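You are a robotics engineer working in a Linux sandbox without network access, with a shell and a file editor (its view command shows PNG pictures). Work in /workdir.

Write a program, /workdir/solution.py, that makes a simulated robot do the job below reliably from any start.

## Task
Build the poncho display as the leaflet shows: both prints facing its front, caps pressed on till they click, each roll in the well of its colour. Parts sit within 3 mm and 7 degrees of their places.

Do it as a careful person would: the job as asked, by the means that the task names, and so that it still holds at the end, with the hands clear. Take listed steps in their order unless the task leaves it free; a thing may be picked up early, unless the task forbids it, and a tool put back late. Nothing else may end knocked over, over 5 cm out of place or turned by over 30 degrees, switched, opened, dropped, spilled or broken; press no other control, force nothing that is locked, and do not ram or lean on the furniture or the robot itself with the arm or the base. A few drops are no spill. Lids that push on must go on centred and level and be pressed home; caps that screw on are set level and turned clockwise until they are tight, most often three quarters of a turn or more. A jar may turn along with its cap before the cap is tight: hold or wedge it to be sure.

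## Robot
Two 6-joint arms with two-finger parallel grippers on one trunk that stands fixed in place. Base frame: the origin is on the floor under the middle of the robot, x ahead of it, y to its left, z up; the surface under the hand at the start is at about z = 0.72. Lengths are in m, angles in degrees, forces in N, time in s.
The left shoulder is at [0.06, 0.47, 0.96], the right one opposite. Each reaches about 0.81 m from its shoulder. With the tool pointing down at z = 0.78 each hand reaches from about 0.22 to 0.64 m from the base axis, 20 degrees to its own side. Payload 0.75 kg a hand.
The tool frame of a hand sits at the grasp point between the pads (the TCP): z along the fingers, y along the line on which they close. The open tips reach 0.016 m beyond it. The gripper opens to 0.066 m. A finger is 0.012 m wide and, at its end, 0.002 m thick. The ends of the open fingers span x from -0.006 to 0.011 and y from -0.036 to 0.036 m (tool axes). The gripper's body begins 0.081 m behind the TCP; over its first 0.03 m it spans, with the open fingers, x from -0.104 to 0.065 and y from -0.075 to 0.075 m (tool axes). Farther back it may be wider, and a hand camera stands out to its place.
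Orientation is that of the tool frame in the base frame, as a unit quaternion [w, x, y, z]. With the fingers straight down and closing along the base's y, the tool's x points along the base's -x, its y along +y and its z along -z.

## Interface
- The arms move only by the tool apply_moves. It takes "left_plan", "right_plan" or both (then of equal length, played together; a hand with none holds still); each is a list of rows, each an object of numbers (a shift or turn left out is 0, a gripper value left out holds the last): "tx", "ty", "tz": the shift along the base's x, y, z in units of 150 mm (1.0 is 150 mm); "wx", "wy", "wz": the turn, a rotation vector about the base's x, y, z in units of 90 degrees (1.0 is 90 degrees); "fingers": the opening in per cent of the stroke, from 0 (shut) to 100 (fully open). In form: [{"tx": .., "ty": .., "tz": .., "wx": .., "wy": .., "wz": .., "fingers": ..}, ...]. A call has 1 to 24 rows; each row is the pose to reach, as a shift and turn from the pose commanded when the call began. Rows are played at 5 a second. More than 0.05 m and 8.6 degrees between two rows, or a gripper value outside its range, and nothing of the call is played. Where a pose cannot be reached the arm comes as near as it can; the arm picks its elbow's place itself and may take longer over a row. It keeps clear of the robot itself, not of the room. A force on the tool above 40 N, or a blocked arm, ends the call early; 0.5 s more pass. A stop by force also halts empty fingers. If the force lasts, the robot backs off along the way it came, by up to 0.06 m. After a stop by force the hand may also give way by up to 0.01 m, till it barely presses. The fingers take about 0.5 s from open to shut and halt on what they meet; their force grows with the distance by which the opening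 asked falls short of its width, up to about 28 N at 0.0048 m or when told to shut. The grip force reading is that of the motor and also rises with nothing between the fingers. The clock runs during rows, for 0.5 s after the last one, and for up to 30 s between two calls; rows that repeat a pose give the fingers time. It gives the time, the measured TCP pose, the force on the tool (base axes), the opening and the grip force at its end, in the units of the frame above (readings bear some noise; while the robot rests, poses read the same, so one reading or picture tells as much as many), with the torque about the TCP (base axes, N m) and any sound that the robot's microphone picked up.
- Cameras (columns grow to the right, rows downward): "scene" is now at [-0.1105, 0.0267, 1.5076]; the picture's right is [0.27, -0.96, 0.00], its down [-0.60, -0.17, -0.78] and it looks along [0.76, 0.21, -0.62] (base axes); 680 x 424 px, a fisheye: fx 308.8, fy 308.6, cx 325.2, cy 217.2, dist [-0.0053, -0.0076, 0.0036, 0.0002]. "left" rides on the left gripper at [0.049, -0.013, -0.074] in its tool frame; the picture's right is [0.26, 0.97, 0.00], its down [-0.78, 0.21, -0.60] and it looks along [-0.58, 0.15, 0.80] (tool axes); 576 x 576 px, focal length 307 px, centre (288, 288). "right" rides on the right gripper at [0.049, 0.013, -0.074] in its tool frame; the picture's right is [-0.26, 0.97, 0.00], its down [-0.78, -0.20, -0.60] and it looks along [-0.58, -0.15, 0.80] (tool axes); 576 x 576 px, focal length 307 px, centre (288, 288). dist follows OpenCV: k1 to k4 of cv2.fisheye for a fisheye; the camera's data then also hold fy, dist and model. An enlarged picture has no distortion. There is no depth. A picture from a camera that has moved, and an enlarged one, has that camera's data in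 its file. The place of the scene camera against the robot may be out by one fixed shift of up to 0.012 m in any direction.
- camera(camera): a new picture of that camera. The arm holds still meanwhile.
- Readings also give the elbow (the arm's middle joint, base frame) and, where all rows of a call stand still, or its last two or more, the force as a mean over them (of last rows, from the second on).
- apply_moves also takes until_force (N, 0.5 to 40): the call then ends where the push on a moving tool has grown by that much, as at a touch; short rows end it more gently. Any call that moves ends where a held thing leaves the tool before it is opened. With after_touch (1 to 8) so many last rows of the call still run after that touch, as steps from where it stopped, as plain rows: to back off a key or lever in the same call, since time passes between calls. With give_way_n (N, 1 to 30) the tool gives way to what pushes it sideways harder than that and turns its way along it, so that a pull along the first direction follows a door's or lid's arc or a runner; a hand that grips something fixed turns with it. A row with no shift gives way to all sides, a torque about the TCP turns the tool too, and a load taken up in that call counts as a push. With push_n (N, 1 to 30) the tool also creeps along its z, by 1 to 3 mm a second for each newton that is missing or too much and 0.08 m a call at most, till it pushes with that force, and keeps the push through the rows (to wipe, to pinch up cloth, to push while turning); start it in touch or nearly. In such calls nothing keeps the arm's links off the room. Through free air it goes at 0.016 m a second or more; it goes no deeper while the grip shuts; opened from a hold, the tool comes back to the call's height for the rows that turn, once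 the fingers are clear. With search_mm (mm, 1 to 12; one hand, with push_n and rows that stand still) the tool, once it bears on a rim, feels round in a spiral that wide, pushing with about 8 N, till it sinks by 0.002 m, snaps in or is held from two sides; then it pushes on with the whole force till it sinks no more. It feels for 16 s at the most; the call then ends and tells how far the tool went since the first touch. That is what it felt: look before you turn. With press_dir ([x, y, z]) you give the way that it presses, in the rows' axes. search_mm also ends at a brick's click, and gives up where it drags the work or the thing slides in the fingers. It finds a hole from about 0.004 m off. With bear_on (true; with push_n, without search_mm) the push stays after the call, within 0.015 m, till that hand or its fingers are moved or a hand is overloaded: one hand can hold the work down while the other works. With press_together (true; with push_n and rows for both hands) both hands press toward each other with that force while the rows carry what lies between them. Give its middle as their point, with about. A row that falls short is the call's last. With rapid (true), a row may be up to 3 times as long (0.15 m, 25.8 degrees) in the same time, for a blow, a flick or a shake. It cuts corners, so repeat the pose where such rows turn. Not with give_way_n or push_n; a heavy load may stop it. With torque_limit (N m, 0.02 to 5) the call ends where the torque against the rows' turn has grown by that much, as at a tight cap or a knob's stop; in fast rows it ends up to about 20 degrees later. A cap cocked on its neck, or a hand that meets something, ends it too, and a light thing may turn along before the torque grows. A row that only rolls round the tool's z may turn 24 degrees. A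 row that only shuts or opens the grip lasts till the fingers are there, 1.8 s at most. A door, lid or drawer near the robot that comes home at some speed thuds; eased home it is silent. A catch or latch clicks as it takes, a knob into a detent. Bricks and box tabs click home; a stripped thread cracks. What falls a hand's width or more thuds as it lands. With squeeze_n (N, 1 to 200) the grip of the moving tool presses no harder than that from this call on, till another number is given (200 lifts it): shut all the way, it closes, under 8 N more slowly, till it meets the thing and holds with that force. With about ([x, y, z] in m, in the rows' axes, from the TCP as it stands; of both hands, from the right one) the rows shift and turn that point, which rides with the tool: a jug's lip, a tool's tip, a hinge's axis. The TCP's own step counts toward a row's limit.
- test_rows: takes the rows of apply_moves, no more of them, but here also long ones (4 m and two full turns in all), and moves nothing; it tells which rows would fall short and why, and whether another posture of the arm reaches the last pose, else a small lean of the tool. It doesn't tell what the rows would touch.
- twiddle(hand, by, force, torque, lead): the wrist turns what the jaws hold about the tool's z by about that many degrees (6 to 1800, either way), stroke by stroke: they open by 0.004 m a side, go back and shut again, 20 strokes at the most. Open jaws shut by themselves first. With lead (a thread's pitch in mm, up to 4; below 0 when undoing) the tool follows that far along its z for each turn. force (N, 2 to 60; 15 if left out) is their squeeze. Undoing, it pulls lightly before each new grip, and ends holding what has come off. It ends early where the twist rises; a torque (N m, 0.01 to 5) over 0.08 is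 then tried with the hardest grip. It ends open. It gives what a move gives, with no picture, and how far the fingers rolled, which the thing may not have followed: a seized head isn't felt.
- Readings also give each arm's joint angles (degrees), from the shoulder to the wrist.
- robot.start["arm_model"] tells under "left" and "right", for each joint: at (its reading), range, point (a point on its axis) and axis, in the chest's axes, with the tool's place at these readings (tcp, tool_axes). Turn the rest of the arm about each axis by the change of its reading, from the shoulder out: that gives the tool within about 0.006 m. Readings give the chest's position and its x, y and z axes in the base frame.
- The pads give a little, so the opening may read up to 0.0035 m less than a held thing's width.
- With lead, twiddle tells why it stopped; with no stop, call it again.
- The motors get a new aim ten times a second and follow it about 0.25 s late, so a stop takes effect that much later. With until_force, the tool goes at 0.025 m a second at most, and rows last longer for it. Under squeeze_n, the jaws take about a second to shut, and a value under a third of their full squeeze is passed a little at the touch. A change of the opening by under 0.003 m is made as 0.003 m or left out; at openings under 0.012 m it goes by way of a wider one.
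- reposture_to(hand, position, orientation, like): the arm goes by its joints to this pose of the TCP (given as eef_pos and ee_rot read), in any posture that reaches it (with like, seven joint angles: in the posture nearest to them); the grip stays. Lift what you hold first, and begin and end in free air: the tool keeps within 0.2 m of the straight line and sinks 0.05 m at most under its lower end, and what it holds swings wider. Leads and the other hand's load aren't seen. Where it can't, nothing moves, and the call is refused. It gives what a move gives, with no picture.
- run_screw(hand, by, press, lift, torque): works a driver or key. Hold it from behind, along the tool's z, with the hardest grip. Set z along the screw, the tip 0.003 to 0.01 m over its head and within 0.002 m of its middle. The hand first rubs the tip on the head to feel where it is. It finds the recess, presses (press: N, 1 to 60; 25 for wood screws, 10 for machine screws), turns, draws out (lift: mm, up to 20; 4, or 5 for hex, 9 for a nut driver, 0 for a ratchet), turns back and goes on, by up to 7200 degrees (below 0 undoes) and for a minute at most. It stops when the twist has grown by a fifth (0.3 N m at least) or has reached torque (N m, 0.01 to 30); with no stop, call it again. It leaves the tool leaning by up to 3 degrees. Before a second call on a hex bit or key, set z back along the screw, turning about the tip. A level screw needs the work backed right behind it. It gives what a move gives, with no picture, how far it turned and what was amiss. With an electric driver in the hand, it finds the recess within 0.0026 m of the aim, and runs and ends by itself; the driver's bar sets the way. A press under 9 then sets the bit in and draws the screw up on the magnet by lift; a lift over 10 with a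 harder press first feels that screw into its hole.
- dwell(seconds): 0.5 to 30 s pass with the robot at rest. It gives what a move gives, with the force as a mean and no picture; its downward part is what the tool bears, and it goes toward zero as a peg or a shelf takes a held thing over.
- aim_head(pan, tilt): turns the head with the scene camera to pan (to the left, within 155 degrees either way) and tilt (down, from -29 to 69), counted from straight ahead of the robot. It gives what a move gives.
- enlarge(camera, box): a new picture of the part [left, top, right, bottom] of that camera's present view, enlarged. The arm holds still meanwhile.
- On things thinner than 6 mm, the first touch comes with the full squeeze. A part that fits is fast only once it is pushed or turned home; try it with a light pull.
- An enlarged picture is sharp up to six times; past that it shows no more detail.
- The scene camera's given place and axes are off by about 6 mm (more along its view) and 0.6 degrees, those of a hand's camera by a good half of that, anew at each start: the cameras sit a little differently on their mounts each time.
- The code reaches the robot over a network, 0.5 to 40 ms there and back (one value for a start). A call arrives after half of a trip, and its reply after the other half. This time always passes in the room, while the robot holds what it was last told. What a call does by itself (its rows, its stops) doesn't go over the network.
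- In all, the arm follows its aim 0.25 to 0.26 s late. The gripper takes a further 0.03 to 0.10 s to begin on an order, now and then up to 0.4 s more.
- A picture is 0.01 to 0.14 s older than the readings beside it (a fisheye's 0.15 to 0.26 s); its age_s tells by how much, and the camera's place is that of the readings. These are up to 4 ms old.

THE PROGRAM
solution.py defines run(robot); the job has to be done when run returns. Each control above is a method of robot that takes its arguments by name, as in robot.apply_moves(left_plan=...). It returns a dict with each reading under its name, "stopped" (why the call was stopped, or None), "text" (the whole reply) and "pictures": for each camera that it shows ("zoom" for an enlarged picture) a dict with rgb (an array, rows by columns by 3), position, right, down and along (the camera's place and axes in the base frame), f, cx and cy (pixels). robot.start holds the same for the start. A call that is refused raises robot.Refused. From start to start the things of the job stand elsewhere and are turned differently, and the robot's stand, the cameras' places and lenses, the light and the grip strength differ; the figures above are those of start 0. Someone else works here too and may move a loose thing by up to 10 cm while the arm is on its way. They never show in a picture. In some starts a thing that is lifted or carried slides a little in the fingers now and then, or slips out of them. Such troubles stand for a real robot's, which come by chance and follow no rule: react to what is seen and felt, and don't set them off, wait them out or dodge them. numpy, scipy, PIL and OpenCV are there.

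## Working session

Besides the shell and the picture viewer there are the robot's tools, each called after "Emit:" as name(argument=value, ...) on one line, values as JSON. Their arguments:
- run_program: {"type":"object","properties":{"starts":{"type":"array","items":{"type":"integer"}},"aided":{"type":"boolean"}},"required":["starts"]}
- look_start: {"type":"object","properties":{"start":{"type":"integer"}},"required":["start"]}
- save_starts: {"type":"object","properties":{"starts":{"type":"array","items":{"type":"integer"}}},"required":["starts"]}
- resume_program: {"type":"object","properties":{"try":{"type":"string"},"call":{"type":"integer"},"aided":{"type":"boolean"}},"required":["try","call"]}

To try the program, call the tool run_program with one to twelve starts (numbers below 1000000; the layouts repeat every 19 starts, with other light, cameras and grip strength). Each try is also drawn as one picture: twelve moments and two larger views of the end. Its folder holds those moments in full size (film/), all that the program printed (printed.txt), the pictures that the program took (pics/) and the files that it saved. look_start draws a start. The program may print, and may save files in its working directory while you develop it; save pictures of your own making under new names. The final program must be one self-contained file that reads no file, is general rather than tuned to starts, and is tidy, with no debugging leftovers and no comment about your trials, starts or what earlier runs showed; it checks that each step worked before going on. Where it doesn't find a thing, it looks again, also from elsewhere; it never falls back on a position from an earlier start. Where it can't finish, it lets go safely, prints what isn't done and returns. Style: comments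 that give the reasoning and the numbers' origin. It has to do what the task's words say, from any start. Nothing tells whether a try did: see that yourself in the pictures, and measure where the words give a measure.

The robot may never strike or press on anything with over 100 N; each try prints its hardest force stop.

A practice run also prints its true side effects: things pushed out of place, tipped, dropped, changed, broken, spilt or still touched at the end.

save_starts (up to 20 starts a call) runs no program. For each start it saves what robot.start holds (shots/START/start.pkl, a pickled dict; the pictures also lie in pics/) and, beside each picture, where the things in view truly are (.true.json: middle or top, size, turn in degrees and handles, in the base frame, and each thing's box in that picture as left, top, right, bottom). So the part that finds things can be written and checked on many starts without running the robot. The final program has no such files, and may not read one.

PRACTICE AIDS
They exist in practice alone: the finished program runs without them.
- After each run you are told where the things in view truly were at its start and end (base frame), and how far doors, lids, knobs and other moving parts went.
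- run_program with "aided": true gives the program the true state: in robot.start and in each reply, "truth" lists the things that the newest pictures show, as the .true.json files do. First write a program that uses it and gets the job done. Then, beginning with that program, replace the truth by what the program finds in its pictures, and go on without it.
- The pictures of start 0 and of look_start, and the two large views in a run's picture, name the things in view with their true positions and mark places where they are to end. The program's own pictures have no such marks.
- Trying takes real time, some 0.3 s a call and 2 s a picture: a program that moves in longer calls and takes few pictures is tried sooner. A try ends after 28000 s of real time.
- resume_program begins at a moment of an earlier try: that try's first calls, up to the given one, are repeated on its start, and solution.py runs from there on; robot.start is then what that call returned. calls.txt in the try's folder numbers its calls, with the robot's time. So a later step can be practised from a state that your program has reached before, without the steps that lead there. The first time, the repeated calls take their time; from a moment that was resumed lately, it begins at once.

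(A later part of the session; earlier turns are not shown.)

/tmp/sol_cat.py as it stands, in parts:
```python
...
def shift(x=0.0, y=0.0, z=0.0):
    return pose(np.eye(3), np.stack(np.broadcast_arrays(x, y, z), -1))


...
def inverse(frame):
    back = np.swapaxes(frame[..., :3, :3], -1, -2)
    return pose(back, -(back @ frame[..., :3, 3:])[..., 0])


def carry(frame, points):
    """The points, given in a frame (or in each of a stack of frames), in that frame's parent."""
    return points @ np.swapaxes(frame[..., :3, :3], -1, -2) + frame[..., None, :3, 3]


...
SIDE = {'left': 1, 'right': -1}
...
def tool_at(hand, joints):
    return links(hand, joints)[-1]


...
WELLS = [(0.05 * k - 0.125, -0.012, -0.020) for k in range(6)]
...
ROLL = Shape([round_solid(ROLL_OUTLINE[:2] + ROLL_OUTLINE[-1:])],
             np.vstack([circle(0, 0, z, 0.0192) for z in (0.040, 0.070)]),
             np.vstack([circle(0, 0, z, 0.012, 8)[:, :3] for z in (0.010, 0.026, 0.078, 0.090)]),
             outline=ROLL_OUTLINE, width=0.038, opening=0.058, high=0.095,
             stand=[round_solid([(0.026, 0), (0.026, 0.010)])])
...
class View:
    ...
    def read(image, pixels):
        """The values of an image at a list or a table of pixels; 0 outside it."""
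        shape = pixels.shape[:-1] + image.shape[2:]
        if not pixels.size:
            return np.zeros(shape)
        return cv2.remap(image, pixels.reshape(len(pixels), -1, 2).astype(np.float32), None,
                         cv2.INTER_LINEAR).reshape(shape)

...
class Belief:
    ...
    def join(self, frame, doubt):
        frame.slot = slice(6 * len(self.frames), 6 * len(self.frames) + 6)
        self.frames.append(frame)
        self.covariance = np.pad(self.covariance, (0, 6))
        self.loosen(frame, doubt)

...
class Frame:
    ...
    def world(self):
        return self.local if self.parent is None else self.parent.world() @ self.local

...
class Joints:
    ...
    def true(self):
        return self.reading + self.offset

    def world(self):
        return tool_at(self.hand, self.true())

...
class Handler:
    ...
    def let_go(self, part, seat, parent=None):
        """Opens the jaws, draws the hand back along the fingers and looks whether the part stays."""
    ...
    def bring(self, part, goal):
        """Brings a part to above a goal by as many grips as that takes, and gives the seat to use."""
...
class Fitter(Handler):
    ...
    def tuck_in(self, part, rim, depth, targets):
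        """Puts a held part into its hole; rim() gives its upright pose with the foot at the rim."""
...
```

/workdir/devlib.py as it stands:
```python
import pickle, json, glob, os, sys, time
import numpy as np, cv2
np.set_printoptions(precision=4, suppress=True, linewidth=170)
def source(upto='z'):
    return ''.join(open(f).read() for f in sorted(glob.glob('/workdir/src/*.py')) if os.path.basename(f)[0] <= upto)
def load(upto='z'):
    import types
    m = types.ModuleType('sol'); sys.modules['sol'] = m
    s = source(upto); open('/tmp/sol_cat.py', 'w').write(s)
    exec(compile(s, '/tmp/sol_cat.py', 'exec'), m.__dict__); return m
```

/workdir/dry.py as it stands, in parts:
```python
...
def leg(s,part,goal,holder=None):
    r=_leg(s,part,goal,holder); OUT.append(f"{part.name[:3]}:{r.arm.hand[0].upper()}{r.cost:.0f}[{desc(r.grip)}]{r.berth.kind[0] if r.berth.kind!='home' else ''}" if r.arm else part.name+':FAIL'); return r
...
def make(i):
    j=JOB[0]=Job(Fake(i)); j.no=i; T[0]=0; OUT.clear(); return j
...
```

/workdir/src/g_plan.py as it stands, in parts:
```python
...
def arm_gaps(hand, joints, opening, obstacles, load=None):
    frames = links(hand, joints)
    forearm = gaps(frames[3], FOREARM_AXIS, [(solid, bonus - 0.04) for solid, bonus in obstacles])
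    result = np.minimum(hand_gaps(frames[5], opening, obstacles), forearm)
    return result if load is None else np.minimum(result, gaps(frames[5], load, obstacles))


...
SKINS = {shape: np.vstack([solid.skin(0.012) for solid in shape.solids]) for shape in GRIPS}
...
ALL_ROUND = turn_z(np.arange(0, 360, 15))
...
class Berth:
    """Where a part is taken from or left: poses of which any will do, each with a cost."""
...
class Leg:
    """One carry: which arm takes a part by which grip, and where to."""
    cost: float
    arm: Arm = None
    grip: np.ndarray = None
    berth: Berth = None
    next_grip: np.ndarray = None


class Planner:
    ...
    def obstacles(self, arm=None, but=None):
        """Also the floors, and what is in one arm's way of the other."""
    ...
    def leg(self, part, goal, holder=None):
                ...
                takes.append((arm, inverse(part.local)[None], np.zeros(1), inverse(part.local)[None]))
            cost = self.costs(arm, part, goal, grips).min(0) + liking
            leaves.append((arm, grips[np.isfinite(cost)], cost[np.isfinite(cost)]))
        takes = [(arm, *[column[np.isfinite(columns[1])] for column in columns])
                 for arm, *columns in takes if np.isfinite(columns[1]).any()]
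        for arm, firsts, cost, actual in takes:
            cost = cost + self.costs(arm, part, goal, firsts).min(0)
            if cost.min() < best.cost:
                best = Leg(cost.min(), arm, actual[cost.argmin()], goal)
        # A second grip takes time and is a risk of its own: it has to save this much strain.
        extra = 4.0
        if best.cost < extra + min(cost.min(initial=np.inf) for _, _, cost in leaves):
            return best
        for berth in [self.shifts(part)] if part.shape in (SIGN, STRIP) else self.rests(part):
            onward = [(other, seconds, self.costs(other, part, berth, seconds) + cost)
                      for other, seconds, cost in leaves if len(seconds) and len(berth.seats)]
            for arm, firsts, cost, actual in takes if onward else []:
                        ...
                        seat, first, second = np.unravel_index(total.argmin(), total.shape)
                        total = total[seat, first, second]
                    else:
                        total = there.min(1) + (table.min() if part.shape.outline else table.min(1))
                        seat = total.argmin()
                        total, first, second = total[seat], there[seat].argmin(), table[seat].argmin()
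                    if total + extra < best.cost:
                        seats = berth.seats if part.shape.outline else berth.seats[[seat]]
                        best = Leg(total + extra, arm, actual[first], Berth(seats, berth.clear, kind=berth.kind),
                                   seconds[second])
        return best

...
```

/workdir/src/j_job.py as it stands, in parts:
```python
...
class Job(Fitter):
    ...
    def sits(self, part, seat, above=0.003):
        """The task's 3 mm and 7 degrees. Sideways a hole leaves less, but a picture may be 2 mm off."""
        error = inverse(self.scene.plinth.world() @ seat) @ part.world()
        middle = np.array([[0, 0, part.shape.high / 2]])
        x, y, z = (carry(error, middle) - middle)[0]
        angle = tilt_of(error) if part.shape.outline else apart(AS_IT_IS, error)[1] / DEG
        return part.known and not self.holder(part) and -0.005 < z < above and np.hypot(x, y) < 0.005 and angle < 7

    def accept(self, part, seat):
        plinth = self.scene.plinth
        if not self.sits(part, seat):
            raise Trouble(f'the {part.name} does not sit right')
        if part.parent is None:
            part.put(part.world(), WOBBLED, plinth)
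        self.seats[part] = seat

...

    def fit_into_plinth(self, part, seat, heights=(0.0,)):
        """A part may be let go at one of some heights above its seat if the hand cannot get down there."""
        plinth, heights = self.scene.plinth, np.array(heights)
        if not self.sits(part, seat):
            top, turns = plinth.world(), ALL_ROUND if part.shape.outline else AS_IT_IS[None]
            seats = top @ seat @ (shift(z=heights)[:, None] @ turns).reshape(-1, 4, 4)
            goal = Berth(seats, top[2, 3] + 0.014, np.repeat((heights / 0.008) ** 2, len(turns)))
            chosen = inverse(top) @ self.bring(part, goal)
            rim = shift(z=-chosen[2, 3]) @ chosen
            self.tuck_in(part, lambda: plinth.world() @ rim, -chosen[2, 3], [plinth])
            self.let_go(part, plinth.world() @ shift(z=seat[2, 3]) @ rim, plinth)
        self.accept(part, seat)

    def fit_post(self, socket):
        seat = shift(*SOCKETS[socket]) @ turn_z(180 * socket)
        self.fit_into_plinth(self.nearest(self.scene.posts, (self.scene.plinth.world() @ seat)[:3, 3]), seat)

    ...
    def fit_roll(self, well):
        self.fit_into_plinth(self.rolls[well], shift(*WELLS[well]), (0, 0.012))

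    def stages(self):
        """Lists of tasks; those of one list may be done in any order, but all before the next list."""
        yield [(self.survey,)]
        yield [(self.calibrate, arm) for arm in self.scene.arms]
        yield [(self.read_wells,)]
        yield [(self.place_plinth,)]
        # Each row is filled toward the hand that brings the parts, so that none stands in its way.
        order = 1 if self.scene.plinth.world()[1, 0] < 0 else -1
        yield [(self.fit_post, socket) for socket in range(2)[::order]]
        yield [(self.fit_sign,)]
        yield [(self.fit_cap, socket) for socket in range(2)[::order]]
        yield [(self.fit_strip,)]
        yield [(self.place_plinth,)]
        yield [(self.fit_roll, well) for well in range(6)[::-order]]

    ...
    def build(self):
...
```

```bash
cd /workdir; export OMP_NUM_THREADS=1 OPENBLAS_NUM_THREADS=1; (timeout 560 python3 dry.py 0 1 3 4 6 7 8 9 10 > /tmp/d1.txt 2>&1 &) ; timeout 560 python3 dry.py 11 12 13 14 15 16 17 18 > /tmp/d2.txt 2>&1; sleep 25; cat /tmp/d1.txt /tmp/d2.txt | grep -v "is built"
```

```text
0 sim 656s cpu 22s slide21 pos:R2[x0 z145 l60] pos:R0[x0 z70 l49] sig:R4[x-23 z120 l22] cap:R6[x-4 z21 l50] cap:R1[x1 z20 l10] str:R8[x0 z33 l0]s str:R2[x-53 z33 l44r] slide30 red:L4[x0 z62 l0]r red:R0[x0 z75 l28] ora:L9[x0 z75 l28]r ora:R5[x0 z87 l52r] yel:L8[x0 z87 l64] gre:L3[x0 z75 l40] blu:L2[x0 z75 l52] pur:L1[x0 z62 l40]
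1 sim 592s cpu 18s slide84 pos:R4[x0 z70 l49]r pos:L0[x0 z70 l60] pos:R1[x0 z110 l25] sig:R3[x68 z120 l44r] cap:R9[x2 z19 l0]r cap:L3[x3 z19 l10r] cap:R1[x-0 z21 l20] str:L3[x-27 z33 l0] pur:L1[x0 z75 l52] blu:L2[x0 z87 l28] gre:L2[x0 z87 l28] yel:L2[x0 z87 l28] ora:L2[x0 z75 l64] red:L2[x0 z62 l64]
3 sim 698s cpu 26s slide37 pos:R3[x0 z145 l72r] pos:R1[x0 z110 l25] sig:R6[x-22 z120 l0]s sig:R1[x-45 z120 l33r] cap:R8[x2 z19 l0]r cap:L3[x-0 z21 l20] cap:R1[x1 z20 l10] str:R9[x27 z33 l11]s str:R2[x-53 z33 l44r] slide35 red:L4[x0 z62 l28]r red:R0[x0 z75 l28] ora:L9[x0 z62 l28]r ora:R5[x0 z87 l52r] yel:L6[x0 z87 l64] gre:L2[x0 z75 l40] blu:L1[x0 z75 l52] pur:L1[x0 z62 l40]
4 sim 616s cpu 17s slide69 pos:R5[x0 z70 l49]r pos:L0[x0 z90 l49] pos:R0[x0 z70 l60] sig:R4[x68 z120 l55r] cap:R10[x-2 z22 l30]r cap:L2[x-0 z21 l20] cap:R2[x-0 z21 l20] str:R4[x27 z33 l11r] pur:L4[x0 z62 l28]r pur:R0[x0 z62 l40] blu:L2[x0 z75 l40] gre:L2[x0 z75 l40] yel:L2[x0 z87 l28] ora:L4[x0 z75 l52] red:L1[x0 z75 l76]
6 sim 628s cpu 21s slide76 pos:R1[x0 z145 l60] pos:R0[x0 z110 l25] sig:R1[x-22 z120 l22] cap:R5[x-7 z19 l40r] cap:R1[x0 z20 l10] str:R7[x0 z33 l0]s str:R1[x-27 z33 l44r] red:L4[x0 z62 l0]r red:R0[x0 z75 l28] ora:L8[x0 z62 l0]r ora:R4[x0 z87 l52r] yel:L5[x0 z75 l40] gre:L1[x0 z75 l40] blu:L1[x0 z75 l52] pur:L1[x0 z62 l40]
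fit_post: the right arm has no free way
7 sim 605s cpu 21s slide71 pos:R4[x0 z70 l49]r pos:R4[x0 z70 l49]r pos:L0[x0 z70 l60] pos:R1[x0 z110 l25] sig:R4[x68 z120 l55r] cap:R6[x2 z18 l0]r cap:L1[x-1 z20 l10] cap:R2[x-0 z21 l20] str:L2[x0 z33 l0] pur:L0[x0 z62 l52] blu:L2[x0 z87 l28] gre:L2[x0 z87 l28] yel:L2[x0 z62 l15] ora:L2[x0 z75 l52] red:L1[x0 z62 l52]
8 sim 597s cpu 18s slide61 pos:R5[x0 z90 l49]r pos:L0[x-0 z70 l49] pos:R0[x0 z110 l25] sig:R5[x68 z120 l55r] cap:R12[x2 z19 l0]r cap:L6[x-4 z19 l30r] cap:R2[x0 z21 l20] str:L4[x-27 z33 l11r] pur:L4[x0 z87 l64] blu:L2[x0 z75 l40] gre:L2[x0 z75 l40] yel:L2[x0 z87 l28] ora:L2[x0 z75 l64] red:L1[x0 z75 l76]
9 sim 565s cpu 17s pos:R4[x0 z70 l49]r pos:L0[x0 z70 l60] pos:R0[x0 z90 l25] sig:R3[x68 z120 l44r] cap:R7[x-0 z19 l0]r cap:L2[x1 z20 l10] cap:R1[x-1 z20 l10] str:L2[x-27 z33 l0] pur:L1[x0 z75 l64r] blu:L2[x0 z75 l40] gre:L2[x0 z87 l28] yel:L2[x0 z87 l28] ora:L2[x0 z75 l64] red:L2[x0 z62 l64]
10 sim 544s cpu 18s pos:R4[x0 z70 l49]r pos:L0[x0 z70 l60] pos:R0[x0 z110 l25] sig:R3[x68 z120 l44r] cap:R7[x1 z20 l10]r cap:L2[x-0 z21 l20] cap:R1[x-1 z20 l10] str:L1[x0 z33 l0] pur:L0[x0 z62 l40] blu:L2[x0 z87 l28] gre:L2[x0 z87 l28] yel:L2[x0 z62 l15] ora:L3[x0 z75 l52] red:L2[x0 z62 l52]
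11 sim 677s cpu 25s slide28 pos:R2[x0 z145 l72r] pos:R0[x0 z90 l25] sig:R4[x-23 z120 l22] cap:R11[x1 z19 l0]r cap:L6[x0 z19 l40r] cap:R1[x1 z20 l10] str:R8[x0 z33 l0]s str:R2[x-53 z33 l44r] slide30 red:L4[x0 z62 l28]r red:R0[x-0 z75 l28] ora:L9[x0 z75 l28]r ora:R4[x0 z87 l52r] yel:L8[x0 z87 l64] gre:L3[x0 z75 l40] blu:L2[x0 z75 l52] pur:L1[x0 z62 l40]
12 sim 592s cpu 18s slide117 pos:R4[x0 z70 l49]r pos:L0[x-0 z90 l25] pos:R0[x0 z70 l60] sig:R2[x68 z120 l44r] cap:R8[x4 z19 l10r]r cap:L1[x1 z20 l10] cap:R1[x1 z20 l10] str:R3[x27 z33 l0] pur:L3[x0 z75 l52] blu:L2[x0 z75 l40] gre:L2[x0 z87 l28] yel:L2[x0 z87 l28] ora:L4[x0 z87 l64] red:L2[x0 z62 l64]
13 sim 598s cpu 17s slide27 pos:R4[x0 z70 l60]r pos:L0[x-0 z70 l49] pos:R0[x0 z70 l49] sig:R2[x68 z120 l44r] cap:R9[x2 z22 l30]r cap:L1[x-1 z20 l10] cap:R1[x-1 z20 l10] str:L2[x-27 z33 l0] pur:L1[x0 z75 l64r] blu:L2[x0 z75 l40] gre:L2[x0 z87 l28] yel:L2[x0 z87 l28] ora:L3[x0 z75 l64] red:L2[x0 z62 l64]
fit_roll: no hand can bring the orange roll to its place
fit_roll: no hand can bring the orange roll to its place
fit_roll: no hand can bring the orange roll to its place
fit_roll: no hand can bring the orange roll to its place
fit_roll: no hand can bring the orange roll to its place
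fit_roll: no hand can bring the orange roll to its place
Not in place: orange roll
14 sim 674s cpu 24s slide38 pos:R5[x0 z130 l60]r pos:L0[x-0 z90 l49] pos:R1[x0 z130 l49] sig:R9[x-45 z120 l11]s sig:R1[x-67 z120 l44r] cap:R8[x1 z19 l0]r cap:L3[x-2 z22 l30] cap:R1[x-1 z20 l10] str:L23[x-53 z33 l33r]s str:L6[x80 z33 l44] slide35 red:L6[x0 z62 l28]r red:R2[x0 z75 l64] orange roll:FAIL orange roll:FAIL orange roll:FAIL orange roll:FAIL orange roll:FAIL orange roll:FAIL yel:L10[x1 z88 l70] gre:L8[x0 z87 l40] blu:L4[x0 z75 l52] pur:L1[x0 z62 l40]
15 sim 599s cpu 16s slide48 pos:R4[x0 z70 l49]r pos:L0[x0 z70 l49] pos:R0[x0 z70 l49] sig:R2[x68 z120 l44r] cap:R7[x-2 z19 l10r]r cap:L2[x-0 z19 l10r] cap:R1[x-1 z20 l10] str:R2[x27 z33 l0] pur:L1[x0 z75 l64r] blu:L2[x0 z75 l40] gre:L2[x0 z87 l28] yel:L2[x0 z87 l28] ora:L3[x0 z75 l64] red:L2[x0 z62 l64]
16 sim 594s cpu 21s slide63 pos:R4[x0 z70 l49]r pos:L0[x-0 z70 l60] pos:R1[x0 z110 l25] sig:R2[x67 z120 l44r] cap:R10[x2 z19 l0]r cap:L5[x-0 z21 l20] cap:R1[x1 z20 l10] str:L3[x-27 z33 l0] pur:L1[x0 z75 l64r] blu:L2[x0 z75 l40] gre:L2[x0 z87 l28] yel:L2[x0 z87 l28] ora:L2[x0 z75 l64] red:L2[x0 z75 l76]
17 sim 631s cpu 21s slide57 pos:R1[x0 z130 l60r] pos:R0[x0 z90 l25] sig:R1[x-45 z120 l22r] cap:R7[x2 z19 l40r] cap:R1[x-1 z20 l10] str:R7[x27 z33 l11r]s str:R1[x-27 z33 l44r] red:L4[x0 z62 l0]r red:R0[x0 z75 l28] ora:L8[x0 z62 l0]r ora:R4[x0 z87 l52r] yel:L6[x0 z87 l64] gre:L2[x0 z75 l40] blu:L1[x0 z75 l52] pur:L1[x0 z62 l40]
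18 sim 663s cpu 16s slide121 slide71 pos:R5[x0 z70 l49]r pos:L0[x0 z90 l49] pos:R0[x0 z70 l60] sig:R3[x68 z120 l55r] cap:R7[x-5 z21 l50] cap:R1[x1 z20 l10] str:R2[x0 z33 l0] pur:L4[x0 z62 l15]r pur:R0[x0 z62 l40] blu:L6[x0 z62 l15]r blu:R2[x-0 z75 l40] gre:L3[x0 z75 l40] yel:L2[x0 z75 l40] ora:L4[x0 z62 l28] red:L1[x0 z75 l76]
```

```bash
cd /workdir; python3 - <<'EOF'
p='src/g_plan.py'; s=open(p).read()
s=s.replace('''    berth: Berth = None
    next_grip: np.ndarray = None
''','''    berth: Berth = None
    last_arm: Arm = None            # the one that brings it to its goal in the end
    next_grip: np.ndarray = None
''')
s=s.replace("best = Leg(cost.min(), arm, actual[cost.argmin()], goal)","best = Leg(cost.min(), arm, actual[cost.argmin()], goal, arm)")
s=s.replace('''kind=berth.kind),
                                   seconds[second])''','''kind=berth.kind),
                                   other, seconds[second])''')
open(p,'w').write(s)
p='src/j_job.py'; s=open(p).read()
old=s[s.index("    def fit_into_plinth("):s.index("    def fit_post(")]
s=s.replace(old,'''    def berth_in_plinth(self, part, seat):
        """A roll may also be let go 12 mm above its seat, if the hand cannot get down there."""
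        top = self.scene.plinth.world()
        if part.shape is not ROLL:
            return Berth((top @ seat)[None], top[2, 3] + 0.014)
        seats = top @ seat @ np.vstack([ALL_ROUND, shift(z=0.012) @ ALL_ROUND])
        return Berth(seats, top[2, 3] + 0.014, np.repeat([0, 2.25], len(ALL_ROUND)))

    def fit_into_plinth(self, part, seat):
        plinth = self.scene.plinth
        if not self.sits(part, seat):
            chosen = inverse(plinth.world()) @ self.bring(part, self.berth_in_plinth(part, seat))
            rim = shift(z=-chosen[2, 3]) @ chosen
            self.tuck_in(part, lambda: plinth.world() @ rim, -chosen[2, 3], [plinth])
            self.let_go(part, plinth.world() @ shift(z=seat[2, 3]) @ rim, plinth)
        self.accept(part, seat)

''')
s=s.replace('''shift(*WELLS[well]), (0, 0.012))
''','''shift(*WELLS[well]))

    def order_of_wells(self):
        """Each hand fills its wells toward its own side, so that no roll stands in its way."""
        def rank(well):
            roll, seat = self.rolls[well], shift(*WELLS[well])
            arm = self.planner.leg(roll, self.berth_in_plinth(roll, seat)).last_arm if roll.known else None
            side = SIDE[arm.hand] if arm else 1
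            return side, side * (self.scene.plinth.world() @ seat)[1, 3]

        return sorted(range(len(WELLS)), key=rank)
''')
s=s.replace('''        # Each row is filled toward the hand that brings the parts, so that none stands in its way.
''','''        # Posts and caps lie to the right; their far places are filled first.
''')
s=s.replace("for well in range(6)[::-order]]","for well in self.order_of_wells()]")
open(p,'w').write(s)
EOF
cat > t11.py <<'EOF'
from dry import *
_route=Planner.route
def route(s,arm,goal,opening,part=None):
    try: return _route(s,arm,goal,opening,part)
    except Trouble:
        ends=np.array([arm.joints.true(),goal]); load=None if part is None else carry(part.local,SKINS[part.shape])
        print('NOWAY',np.degrees(ends).round(),tool_at(arm.hand,ends)[:,:3,3],arm_gaps(arm.hand,ends,opening,s.obstacles(arm,part),load),part and part.name); raise
Planner.route=route
for i in map(int,sys.argv[1:]):
    j=make(i); j.build(); print(i,' '.join(OUT),j.scene.plinth.world()[:2,3],j.scene.board.world()[:2,3])
EOF
export OMP_NUM_THREADS=1 OPENBLAS_NUM_THREADS=1; (python3 t11.py 7 0 > /tmp/d1.txt 2>&1 &); python3 t11.py 14 11 3; cat /tmp/d1.txt
```

```text
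The display is built.
14 slide38 pos:R5[x0 z130 l60]r pos:L0[x-0 z90 l49] pos:R1[x0 z130 l49] sig:R9[x-45 z120 l11]s sig:R1[x-67 z120 l44r] cap:R8[x1 z19 l0]r cap:L3[x-2 z22 l30] cap:R1[x-1 z20 l10] str:L23[x-53 z33 l33r]s str:L6[x80 z33 l44] slide35 red:L6[x0 z62 l28]r ora:L11[x0 z75 l28]r yel:L12[x0 z87 l40] gre:L7[x0 z87 l15r] blu:L3[x0 z75 l52] pur:L1[x0 z62 l40] ora:L11[x0 z75 l28]r ora:R7[x-1 z76 l70] red:L6[x0 z62 l28]r red:R2[x0 z75 l64] yel:L10[x1 z88 l70] gre:L8[x0 z87 l40] blu:L4[x0 z75 l52] pur:L1[x0 z62 l40] [0.494 0.028] [0.504 0.048]
The display is built.
11 slide28 pos:R2[x0 z145 l72r] pos:R0[x0 z90 l25] sig:R4[x-23 z120 l22] cap:R11[x1 z19 l0]r cap:L6[x0 z19 l40r] cap:R1[x1 z20 l10] str:R8[x0 z33 l0]s str:R2[x-53 z33 l44r] slide30 red:L4[x0 z62 l28]r ora:L5[x0 z62 l15]r yel:L6[x0 z62 l0]r gre:L2[x0 z75 l40] blu:L1[x0 z75 l52] pur:L1[x0 z75 l28] yel:L6[x0 z62 l0]r yel:R2[x-0 z75 l40] ora:L5[x0 z62 l28]r ora:R1[x0 z75 l52] red:L5[x0 z62 l28]r red:R1[x0 z62 l40] gre:L3[x0 z75 l40] blu:L2[x0 z75 l52] pur:L1[x0 z62 l40] [ 0.4449 -0.0029] [0.45  0.002]
The display is built.
3 slide37 pos:R3[x0 z145 l72r] pos:R1[x0 z110 l25] sig:R6[x-22 z120 l0]s sig:R1[x-45 z120 l33r] cap:R8[x2 z19 l0]r cap:L3[x-0 z21 l20] cap:R1[x1 z20 l10] str:R9[x27 z33 l11]s str:R2[x-53 z33 l44r] slide35 red:L4[x0 z62 l28]r ora:L5[x0 z62 l28]r yel:L6[x0 z87 l40r] gre:L1[x0 z75 l40] blu:L1[x0 z75 l52] pur:L0[x0 z75 l52] ora:L5[x0 z62 l28]r ora:R1[x0 z75 l52] red:L5[x0 z62 l28]r red:R1[x0 z75 l40] yel:L6[x0 z87 l64] gre:L2[x0 z75 l40] blu:L1[x0 z75 l52] pur:L1[x0 z62 l40] [0.4433 0.0204] [0.454 0.04 ]
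NOWAY [[  56.   31.  103.  -44.   20.   64.]
 [  11.   28.  113.   68.   53. -130.]] [[ 0.3954 -0.065   0.8121]
 [ 0.434  -0.2447  0.8318]] [-0.0018  0.012 ] None
fit_post: the right arm has no free way
The display is built.
7 slide71 pos:R4[x0 z70 l49]r pos:R4[x0 z70 l49]r pos:L0[x0 z70 l60] pos:R1[x0 z110 l25] sig:R4[x68 z120 l55r] cap:R6[x2 z18 l0]r cap:L1[x-1 z20 l10] cap:R2[x-0 z21 l20] str:L2[x0 z33 l0] red:L0[x0 z62 l40] ora:L0[x0 z75 l15] yel:L0[x0 z75 l15] gre:L0[x0 z62 l28] blu:L0[x0 z62 l28] pur:L0[x0 z62 l52] pur:L0[x0 z62 l52] blu:L2[x0 z87 l28] gre:L2[x0 z87 l28] yel:L2[x0 z62 l15] ora:L2[x0 z75 l52] red:L1[x0 z62 l52] [0.43  0.073] [0.44  0.093]
The display is built.
0 slide21 pos:R2[x0 z145 l60] pos:R0[x0 z70 l49] sig:R4[x-23 z120 l22] cap:R6[x-4 z21 l50] cap:R1[x1 z20 l10] str:R8[x0 z33 l0]s str:R2[x-53 z33 l44r] slide30 red:L4[x0 z62 l0]r ora:L5[x0 z62 l0]r yel:L6[x0 z62 l0]r gre:L2[x0 z75 l40] blu:L1[x0 z75 l52] pur:L1[x0 z75 l28] yel:L6[x0 z62 l0]r yel:R2[x0 z75 l40] ora:L6[x0 z62 l28]r ora:R1[x0 z75 l52] red:L5[x0 z75 l64]r red:R1[x-0 z62 l40] gre:L3[x0 z75 l40] blu:L2[x0 z75 l52] pur:L1[x0 z62 l40] [ 0.4452 -0.0029] [ 0.45  -0.013]
```

Emit:
run_program(starts=[19,22,33,23,26,35,37,24])

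```text
start 19: the program ran to its end; ended at 916 s after 586 calls; force stops 0; side effects: none; picture: runs/014_start19/film.png
truly, at the start (base frame, m): display plinth middle [0.493, 0.007, 0.749], turned 82.0 degrees; display sign middle [0.453, -0.233, 0.797], turned 179.0 degrees; shelf strip middle [0.335, -0.012, 0.749], turned -91.0 degrees; grooved post middle [0.527, -0.314, 0.812], turned 179.0 degrees; grooved post middle [0.442, -0.313, 0.812], turned 179.0 degrees; red poncho roll middle [0.353, 0.228, 0.776], turned -91.0 degrees; orange poncho roll middle [0.533, 0.226, 0.776], turned -91.0 degrees; yellow poncho roll middle [0.443, 0.227, 0.776], turned -91.0 degrees; green poncho roll middle [0.355, 0.318, 0.776], turned -91.0 degrees; blue poncho roll middle [0.535, 0.316, 0.776], turned -91.0 degrees; purple poncho roll middle [0.445, 0.317, 0.776], turned -91.0 degrees; drop cap middle [0.347, -0.297, 0.746], turned 89.0 degrees; drop cap middle [0.363, -0.356, 0.746], turned 109.0 degrees; grey parts board middle [0.45, -0.013, 0.733], turned -91.0 degrees
truly, at the end (base frame, m): display plinth middle [0.446, 0.004, 0.749], turned 89.0 degrees; display sign middle [0.397, 0.005, 0.837], turned 89.0 degrees; shelf strip middle [0.505, 0.004, 0.777], turned 89.0 degrees; grooved post middle [0.395, -0.135, 0.832], turned 89.0 degrees; grooved post middle [0.398, 0.145, 0.832], turned -91.0 degrees; red poncho roll middle [0.457, -0.121, 0.796], turned 29.0 degrees; orange poncho roll middle [0.458, -0.071, 0.796], turned -1.0 degrees; yellow poncho roll middle [0.458, -0.02, 0.796], turned 43.0 degrees; green poncho roll middle [0.46, 0.029, 0.796], turned 119.0 degrees; blue poncho roll middle [0.46, 0.078, 0.796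], turned -121.0 degrees; purple poncho roll middle [0.461, 0.128, 0.796], turned 119.0 degrees; drop cap middle [0.398, 0.147, 0.924], turned 59.0 degrees; drop cap middle [0.395, -0.137, 0.925], turned -86.0 degrees
fit_cap: stopped in row 3 (left hand): the held thing left the tool; the commanded pose is now the measured one
The display is built.

start 22: the program ran to its end; ended at 457 s after 327 calls; force stops 0; side effects: none; picture: runs/014_start22/film.png
truly, at the start (base frame, m): display plinth middle [0.487, 0.055, 0.749], turned 75.0 degrees; display sign middle [0.452, -0.18, 0.797], turned 178.0 degrees; shelf strip middle [0.339, 0.043, 0.749], turned -92.0 degrees; grooved post middle [0.525, -0.263, 0.812], turned 178.0 degrees; grooved post middle [0.44, -0.26, 0.812], turned 178.0 degrees; red poncho roll middle [0.362, 0.283, 0.776], turned -92.0 degrees; orange poncho roll middle [0.542, 0.277, 0.776], turned -92.0 degrees; yellow poncho roll middle [0.452, 0.28, 0.776], turned -92.0 degrees; green poncho roll middle [0.365, 0.373, 0.776], turned -92.0 degrees; blue poncho roll middle [0.545, 0.367, 0.776], turned -92.0 degrees; purple poncho roll middle [0.455, 0.37, 0.776], turned -92.0 degrees; drop cap middle [0.365, -0.218, 0.746], turned -81.0 degrees; drop cap middle [0.343, -0.312, 0.746], turned 88.0 degrees; grey parts board middle [0.454, 0.04, 0.733], turned -92.0 degrees
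truly, at the end (base frame, m): display plinth middle [0.481, 0.025, 0.749], turned 86.0 degrees; display sign middle [0.43, 0.028, 0.837], turned 86.0 degrees; shelf strip middle [0.34, 0.043, 0.749], turned -92.0 degrees; grooved post middle [0.421, -0.111, 0.832], turned 86.0 degrees; grooved post middle [0.44, 0.169, 0.832], turned -95.0 degrees; red poncho roll middle [0.362, 0.282, 0.776], turned -92.0 degrees; orange poncho roll middle [0.542, 0.277, 0.776], turned -92.0 degrees; yellow poncho roll middle [0.452, 0.279, 0.776], turned -92.0 degrees; green poncho roll middle [0.365, 0.372, 0.776], turned -92.0 degrees; blue poncho roll middle [0.545, 0.367, 0.776], turned -92.0 degrees; purple poncho roll middle [0.455, 0.369, 0.776], turned -92.0 degrees; drop cap middle [0.44, 0.171, 0.924], turned -118.0 degrees; drop cap middle [0.343, -0.312, 0.746], turned 88.0 degrees
read_wells: the colours of the wells cannot be told
read_wells: the colours of the wells cannot be told
read_wells: the colours of the wells cannot be told
read_wells: the colours of the wells cannot be told
read_wells: the colours of the wells cannot be told
fit_cap: stopped in row 5 (left hand): the held thing left the tool; the commanded pose is now the measured one
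fit_cap: no hand can bring the cap to its place
fit_cap: no hand can bring the cap to its place
fit_cap: no hand can bring the cap to its place
fit_cap: no hand can bring the cap to its place
fit_cap: no hand can bring the cap to its place
fit_cap: no hand can bring the cap to its place
Not in place: red roll, orange roll, yellow roll, green roll, blue roll, purple roll, strip, cap

start 33: the program ran to its end; ended at 501 s after 361 calls; force stops 0; side effects: none; picture: runs/014_start33/film.png
truly, at the start (base frame, m): display plinth middle [0.567, 0.033, 0.749], turned 70.0 degrees; display sign middle [0.509, -0.172, 0.797], turned -180.0 degrees; shelf strip middle [0.389, 0.048, 0.749], turned -90.0 degrees; grooved post middle [0.584, -0.252, 0.812], turned -180.0 degrees; grooved post middle [0.499, -0.252, 0.812], turned -180.0 degrees; red poncho roll middle [0.404, 0.288, 0.776], turned -90.0 degrees; orange poncho roll middle [0.584, 0.288, 0.776], turned -90.0 degrees; yellow poncho roll middle [0.494, 0.288, 0.776], turned -90.0 degrees; green poncho roll middle [0.403, 0.378, 0.776], turned -90.0 degrees; blue poncho roll middle [0.583, 0.378, 0.776], turned -90.0 degrees; purple poncho roll middle [0.493, 0.378, 0.776], turned -90.0 degrees; drop cap middle [0.39, -0.221, 0.746], turned -77.0 degrees; drop cap middle [0.39, -0.287, 0.746], turned -46.0 degrees; grey parts board middle [0.504, 0.048, 0.733], turned -90.0 degrees
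truly, at the end (base frame, m): display plinth middle [0.528, 0.035, 0.749], turned 88.0 degrees; display sign middle [0.478, 0.038, 0.837], turned 89.0 degrees; shelf strip middle [0.388, 0.047, 0.749], turned -90.0 degrees; grooved post middle [0.474, -0.103, 0.832], turned 89.0 degrees; grooved post middle [0.482, 0.177, 0.832], turned -92.0 degrees; red poncho roll middle [0.403, 0.287, 0.776], turned -90.0 degrees; orange poncho roll middle [0.583, 0.288, 0.776], turned -90.0 degrees; yellow poncho roll middle [0.493, 0.287, 0.776], turned -90.0 degrees; green poncho roll middle [0.403, 0.377, 0.776], turned -90.0 degrees; blue poncho roll middle [0.583, 0.378, 0.776], turned -90.0 degrees; purple poncho roll middle [0.493, 0.377, 0.776], turned -90.0 degrees; drop cap middle [0.482, 0.179, 0.925], turned -139.0 degrees; drop cap middle [0.474, -0.105, 0.924], turned 146.0 degrees
fit_strip: no hand can bring the strip to its place
fit_strip: no hand can bring the strip to its place
fit_strip: no hand can bring the strip to its place
fit_strip: no hand can bring the strip to its place
fit_strip: no hand can bring the strip to its place
fit_strip: no hand can bring the strip to its place
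Not in place: red roll, orange roll, yellow roll, green roll, blue roll, purple roll, strip

start 23: the program ran to its end; ended at 795 s after 540 calls; force stops 0; side effects: none; picture: runs/014_start23/film.png
truly, at the start (base frame, m): display plinth middle [0.543, -0.042, 0.749], turned -90.0 degrees; display sign middle [0.499, -0.262, 0.797], turned -180.0 degrees; shelf strip middle [0.378, -0.043, 0.749], turned -90.0 degrees; grooved post middle [0.575, -0.342, 0.812], turned -180.0 degrees; grooved post middle [0.49, -0.342, 0.812], turned -180.0 degrees; red poncho roll middle [0.392, 0.197, 0.776], turned -90.0 degrees; orange poncho roll middle [0.572, 0.198, 0.776], turned -90.0 degrees; yellow poncho roll middle [0.482, 0.198, 0.776], turned -90.0 degrees; green poncho roll middle [0.391, 0.287, 0.776], turned -90.0 degrees; blue poncho roll middle [0.571, 0.288, 0.776], turned -90.0 degrees; purple poncho roll middle [0.481, 0.288, 0.776], turned -90.0 degrees; drop cap middle [0.394, -0.327, 0.746], turned 90.0 degrees; drop cap middle [0.395, -0.397, 0.746], turned 90.0 degrees; grey parts board middle [0.493, -0.042, 0.733], turned -90.0 degrees
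truly, at the end (base frame, m): display plinth middle [0.494, -0.011, 0.749], turned -90.0 degrees; display sign middle [0.544, -0.01, 0.837], turned -89.0 degrees; shelf strip middle [0.436, -0.012, 0.777], turned -90.0 degrees; grooved post middle [0.543, 0.129, 0.832], turned -90.0 degrees; grooved post middle [0.545, -0.151, 0.832], turned 90.0 degrees; red poncho roll middle [0.481, 0.113, 0.796], turned -59.0 degrees; orange poncho roll middle [0.482, 0.063, 0.796], turned -73.0 degrees; yellow poncho roll middle [0.481, 0.014, 0.796], turned -164.0 degrees; green poncho roll middle [0.482, -0.037, 0.796], turned 1.0 degrees; blue poncho roll middle [0.482, -0.087, 0.796], turned -58.0 degrees; purple poncho roll middle [0.483, -0.135, 0.796], turned -164.0 degrees; drop cap middle [0.543, 0.131, 0.924], turned -88.0 degrees; drop cap middle [0.545, -0.153, 0.924], turned -163.0 degrees
fit_cap: stopped in row 5 (left hand): the held thing left the tool; the commanded pose is now the measured one
fit_cap: stopped in row 5 (right hand): the held thing left the tool; the commanded pose is now the measured one
The display is built.

start 26: the program ran to its end; ended at 789 s after 539 calls; force stops 0; side effects: none; picture: runs/014_start26/film.png
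truly, at the start (base frame, m): display plinth middle [0.486, 0.116, 0.749], turned -60.0 degrees; display sign middle [0.444, -0.127, 0.797], turned 180.0 degrees; shelf strip middle [0.325, 0.093, 0.749], turned -90.0 degrees; grooved post middle [0.519, -0.208, 0.812], turned 180.0 degrees; grooved post middle [0.434, -0.207, 0.812], turned 180.0 degrees; red poncho roll middle [0.341, 0.333, 0.776], turned -90.0 degrees; orange poncho roll middle [0.521, 0.332, 0.776], turned -90.0 degrees; yellow poncho roll middle [0.431, 0.333, 0.776], turned -90.0 degrees; green poncho roll middle [0.341, 0.423, 0.776], turned -90.0 degrees; blue poncho roll middle [0.521, 0.422, 0.776], turned -90.0 degrees; purple poncho roll middle [0.431, 0.423, 0.776], turned -90.0 degrees; drop cap middle [0.347, -0.164, 0.746], turned 73.0 degrees; drop cap middle [0.338, -0.262, 0.746], turned 90.0 degrees; grey parts board middle [0.44, 0.093, 0.733], turned -90.0 degrees
truly, at the end (base frame, m): display plinth middle [0.439, 0.074, 0.749], turned -88.0 degrees; display sign middle [0.489, 0.077, 0.837], turned -88.0 degrees; shelf strip middle [0.381, 0.072, 0.777], turned -88.0 degrees; grooved post middle [0.484, 0.216, 0.832], turned -88.0 degrees; grooved post middle [0.494, -0.064, 0.832], turned 92.0 degrees; red poncho roll middle [0.423, 0.198, 0.796], turned 151.0 degrees; orange poncho roll middle [0.425, 0.147, 0.796], turned -59.0 degrees; yellow poncho roll middle [0.427, 0.098, 0.796], turned -164.0 degrees; green poncho roll middle [0.429, 0.047, 0.796], turned 149.0 degrees; blue poncho roll middle [0.43, -0.003, 0.796], turned 166.0 degrees; purple poncho roll middle [0.433, -0.052, 0.796], turned -29.0 degrees; drop cap middle [0.484, 0.218, 0.924], turned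 119.0 degrees; drop cap middle [0.495, -0.066, 0.924], turned -30.0 degrees
fit_post: the post is not where it should be
fit_cap: stopped in row 3 (left hand): the held thing left the tool; the commanded pose is now the measured one
fit_cap: stopped in row 5 (right hand): the held thing left the tool; the commanded pose is now the measured one
The display is built.

start 35: the program ran to its end; ended at 757 s after 490 calls; force stops 0; side effects: none; picture: runs/014_start35/film.png
truly, at the start (base frame, m): display plinth middle [0.504, 0.016, 0.749], turned -92.0 degrees; display sign middle [0.452, -0.202, 0.797], turned 178.0 degrees; shelf strip middle [0.339, 0.022, 0.749], turned -92.0 degrees; grooved post middle [0.524, -0.285, 0.812], turned 178.0 degrees; grooved post middle [0.439, -0.282, 0.812], turned 178.0 degrees; red poncho roll middle [0.363, 0.261, 0.776], turned -92.0 degrees; orange poncho roll middle [0.543, 0.255, 0.776], turned -92.0 degrees; yellow poncho roll middle [0.453, 0.258, 0.776], turned -92.0 degrees; green poncho roll middle [0.366, 0.351, 0.776], turned -92.0 degrees; blue poncho roll middle [0.546, 0.345, 0.776], turned -92.0 degrees; purple poncho roll middle [0.456, 0.348, 0.776], turned -92.0 degrees; drop cap middle [0.345, -0.264, 0.746], turned 88.0 degrees; drop cap middle [0.342, -0.334, 0.746], turned 88.0 degrees; grey parts board middle [0.454, 0.018, 0.733], turned -92.0 degrees
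truly, at the end (base frame, m): display plinth middle [0.448, 0.007, 0.749], turned -92.0 degrees; display sign middle [0.498, 0.005, 0.837], turned -92.0 degrees; shelf strip middle [0.391, 0.008, 0.777], turned -92.0 degrees; grooved post middle [0.502, 0.145, 0.832], turned -92.0 degrees; grooved post middle [0.494, -0.135, 0.832], turned 88.0 degrees; red poncho roll middle [0.44, 0.131, 0.796], turned -48.0 degrees; orange poncho roll middle [0.439, 0.081, 0.796], turned -79.0 degrees; yellow poncho roll middle [0.438, 0.031, 0.796], turned -179.0 degrees; green poncho roll middle [0.437, -0.019, 0.796], turned 163.0 degrees; blue poncho roll middle [0.435, -0.069, 0.796], turned -66.0 degrees; purple poncho roll middle [0.433, -0.119, 0.796], turned -18.0 degrees; drop cap middle [0.502, 0.147, 0.925], turned 55.0 degrees; drop cap middle [0.494, -0.137, 0.924], turned 12.0 degrees
fit_cap: stopped in row 2 (right hand): the held thing left the tool; the commanded pose is now the measured one
The display is built.

start 37: the program ran to its end; ended at 1011 s after 615 calls; force stops 0; side effects: none; picture: runs/014_start37/film.png
truly, at the start (base frame, m): display plinth middle [0.599, -0.077, 0.749], turned -94.0 degrees; display sign middle [0.493, -0.33, 0.797], turned -180.0 degrees; shelf strip middle [0.373, -0.11, 0.749], turned -90.0 degrees; grooved post middle [0.568, -0.41, 0.812], turned -180.0 degrees; grooved post middle [0.483, -0.41, 0.812], turned -180.0 degrees; red poncho roll middle [0.388, 0.13, 0.776], turned -90.0 degrees; orange poncho roll middle [0.568, 0.13, 0.776], turned -90.0 degrees; yellow poncho roll middle [0.478, 0.13, 0.776], turned -90.0 degrees; green poncho roll middle [0.388, 0.22, 0.776],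 turned -90.0 degrees; blue poncho roll middle [0.568, 0.22, 0.776], turned -90.0 degrees; purple poncho roll middle [0.478, 0.22, 0.776], turned -90.0 degrees; drop cap middle [0.388, -0.395, 0.746], turned 90.0 degrees; drop cap middle [0.386, -0.454, 0.746], turned 89.0 degrees; grey parts board middle [0.488, -0.11, 0.733], turned -90.0 degrees
truly, at the end (base frame, m): display plinth middle [0.483, -0.076, 0.749], turned -92.0 degrees; display sign middle [0.533, -0.077, 0.837], turned -92.0 degrees; shelf strip middle [0.425, -0.074, 0.777], turned -92.0 degrees; grooved post middle [0.537, 0.063, 0.832], turned -92.0 degrees; grooved post middle [0.529, -0.217, 0.832], turned 88.0 degrees; red poncho roll middle [0.475, 0.049, 0.796], turned -68.0 degrees; orange poncho roll middle [0.474, -0.001, 0.796], turned -76.0 degrees; yellow poncho roll middle [0.473, -0.051, 0.796], turned -50.0 degrees; green poncho roll middle [0.471, -0.101, 0.796], turned -162.0 degrees; blue poncho roll middle [0.469, -0.15, 0.796], turned -106.0 degrees; purple poncho roll middle [0.469, -0.2, 0.796], turned -75.0 degrees; drop cap middle [0.537, 0.065, 0.925], turned 33.0 degrees; drop cap middle [0.529, -0.219, 0.924], turned 31.0 degrees
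fit_sign: the sign does not go in
fit_cap: the cap does not click
fit_cap: stopped in row 5 (right hand): the held thing left the tool; the commanded pose is now the measured one
The display is built.

start 24: the program ran to its end; ended at 717 s after 441 calls; force stops 0; side effects: none; picture: runs/014_start24/film.png
truly, at the start (base frame, m): display plinth middle [0.439, -0.01, 0.749], turned -90.0 degrees; display sign middle [0.395, -0.23, 0.797], turned -180.0 degrees; shelf strip middle [0.274, -0.011, 0.749], turned -90.0 degrees; grooved post middle [0.471, -0.31, 0.812], turned -180.0 degrees; grooved post middle [0.386, -0.31, 0.812], turned -180.0 degrees; red poncho roll middle [0.287, 0.229, 0.776], turned -90.0 degrees; orange poncho roll middle [0.467, 0.23, 0.776], turned -90.0 degrees; yellow poncho roll middle [0.377, 0.23, 0.776], turned -90.0 degrees; green poncho roll middle [0.287, 0.319, 0.776], turned -90.0 degrees; blue poncho roll middle [0.467, 0.32, 0.776], turned -90.0 degrees; purple poncho roll middle [0.377, 0.32, 0.776], turned -90.0 degrees; drop cap middle [0.29, -0.296, 0.746], turned 90.0 degrees; drop cap middle [0.291, -0.366, 0.746], turned 90.0 degrees; grey parts board middle [0.389, -0.01, 0.733], turned -90.0 degrees; poncho display leaflet middle [0.724, 0.029, 0.853], turned -87.0 degrees
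truly, at the end (base frame, m): display plinth middle [0.44, -0.01, 0.749], turned -90.0 degrees; display sign middle [0.49, -0.009, 0.837], turned -90.0 degrees; shelf strip middle [0.382, -0.01, 0.777], turned -90.0 degrees; grooved post middle [0.489, 0.13, 0.832], turned -90.0 degrees; grooved post middle [0.49, -0.15, 0.832], turned 91.0 degrees; red poncho roll middle [0.428, 0.114, 0.796], turned -15.0 degrees; orange poncho roll middle [0.428, 0.064, 0.796], turned -45.0 degrees; yellow poncho roll middle [0.428, 0.015, 0.796], turned -164.0 degrees; green poncho roll middle [0.428, -0.036, 0.796], turned 165.0 degrees; blue poncho roll middle [0.429, -0.086, 0.796], turned -15.0 degrees; purple poncho roll middle [0.429, -0.136, 0.796], turned -14.0 degrees; drop cap middle [0.489, 0.132, 0.924], turned 118.0 degrees; drop cap middle [0.49, -0.152, 0.924], turned -85.0 degrees
fit_cap: stopped in row 4 (left hand): the held thing left the tool; the commanded pose is now the measured one
fit_cap: stopped in row 5 (left hand): the held thing left the tool; the commanded pose is now the measured one
fit_cap: the cap is not where it should be
fit_cap: stopped in row 5 (right hand): the held thing left the tool; the commanded pose is now the measured one
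The display is built.
```

```bash
cd /workdir; sort -k2 -n /tmp/mem.log | tail -2; awk '{print $4}' /tmp/mem.log | sort -n | tail -3; for s in 19 22 23 24 26 33 35 37; do echo "== $s $(grep CHECKPOINT runs/014_start$s/dev.txt | tail -1)"; grep -A9 "TROUBLE" runs/014_start$s/dev.txt | grep -E "TROUBLE|in (press_on|set_on_peg|lift|take|carry_to|lower|let_go|bring|tuck_in)" | cut -c1-100 | tr '\n' ' ' | cut -c1-400; echo; done; grep -n "STEP.*fit_cap" runs/014_start24/dev.txt
```

```text
16:39:51 1048 2936 4.92 2.38 1.08 2/167 4083
16:38:50 1173 2811 3.34 1.53 0.73 16/167 4077
2.10
3.34
4.92
== 19 [586   916s] CHECKPOINT step20 cpu 162
[242   367s] TROUBLE ^^^^^^^^^^^^^^^^^^^ 

== 22 [327   456s] CHECKPOINT step13 cpu 101
[ 60    83s] TROUBLE Traceback (most recent call last): [ 66    89s] TROUBLE Traceback (most recent call last): [ 72    95s] TROUBLE Traceback (most recent call last): [ 77   100s] TROUBLE Traceback (most recent call last): [ 83   106s] TROUBLE Traceback (most recent call last): [293   428s] TROUBLE e, 0, 5)[1:], DOWN)) [299   432s] TROUBLE Traceback (most recent call last):   File "solution.py", 

== 23 [540   795s] CHECKPOINT step20 cpu 147
[288   424s] TROUBLE e, 0, 5)[1:], DOWN)) [329   478s] TROUBLE , 0, 5)[1:], DOWN)) 

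== 24 [441   716s] CHECKPOINT step20 cpu 144
[195   331s] TROUBLE + np.arange(1, 4), DOWN)) [208   349s] TROUBLE e, 0, 5)[1:], DOWN)) [218   363s] TROUBLE Traceback (most recent call last):   File "solution.py", line 1827, in bring   File "solution.py", line 1732, in take [256   418s] TROUBLE , 0, 5)[1:], DOWN)) 

== 26 [539   788s] CHECKPOINT step20 cpu 149
[156   184s] TROUBLE ^^^^^^^^^^^^^^^^^^^^^^^^^^^^^^^^^^^^^^   File "solution.py", line 1827, in bring   File "solution.py", line 1732, in take [309   439s] TROUBLE ^^^^^^^^^^^^^^^^^^^ [349   493s] TROUBLE , 0, 5)[1:], DOWN)) 

== 33 [361   499s] CHECKPOINT step14 cpu 93
[323   470s] TROUBLE Traceback (most recent call last): [328   474s] TROUBLE Traceback (most recent call last): [333   478s] TROUBLE Traceback (most recent call last): [338   482s] TROUBLE Traceback (most recent call last): [343   487s] TROUBLE Traceback (most recent call last): [348   491s] TROUBLE Traceback (most recent call last): 

== 35 [490   757s] CHECKPOINT step20 cpu 143
[296   454s] TROUBLE ^^^^^^^^^^^^^^^^^^ 

== 37 [615  1010s] CHECKPOINT step20 cpu 181
[271   455s] TROUBLE Traceback (most recent call last):   File "solution.py", line 2007, in tuck_in [333   547s] TROUBLE Traceback (most recent call last): [378   613s] TROUBLE , 0, 5)[1:], DOWN)) 

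381:[145   253s] STEP 9 fit_cap [0]
514:[212   352s] STEP 10 fit_cap [1]
```

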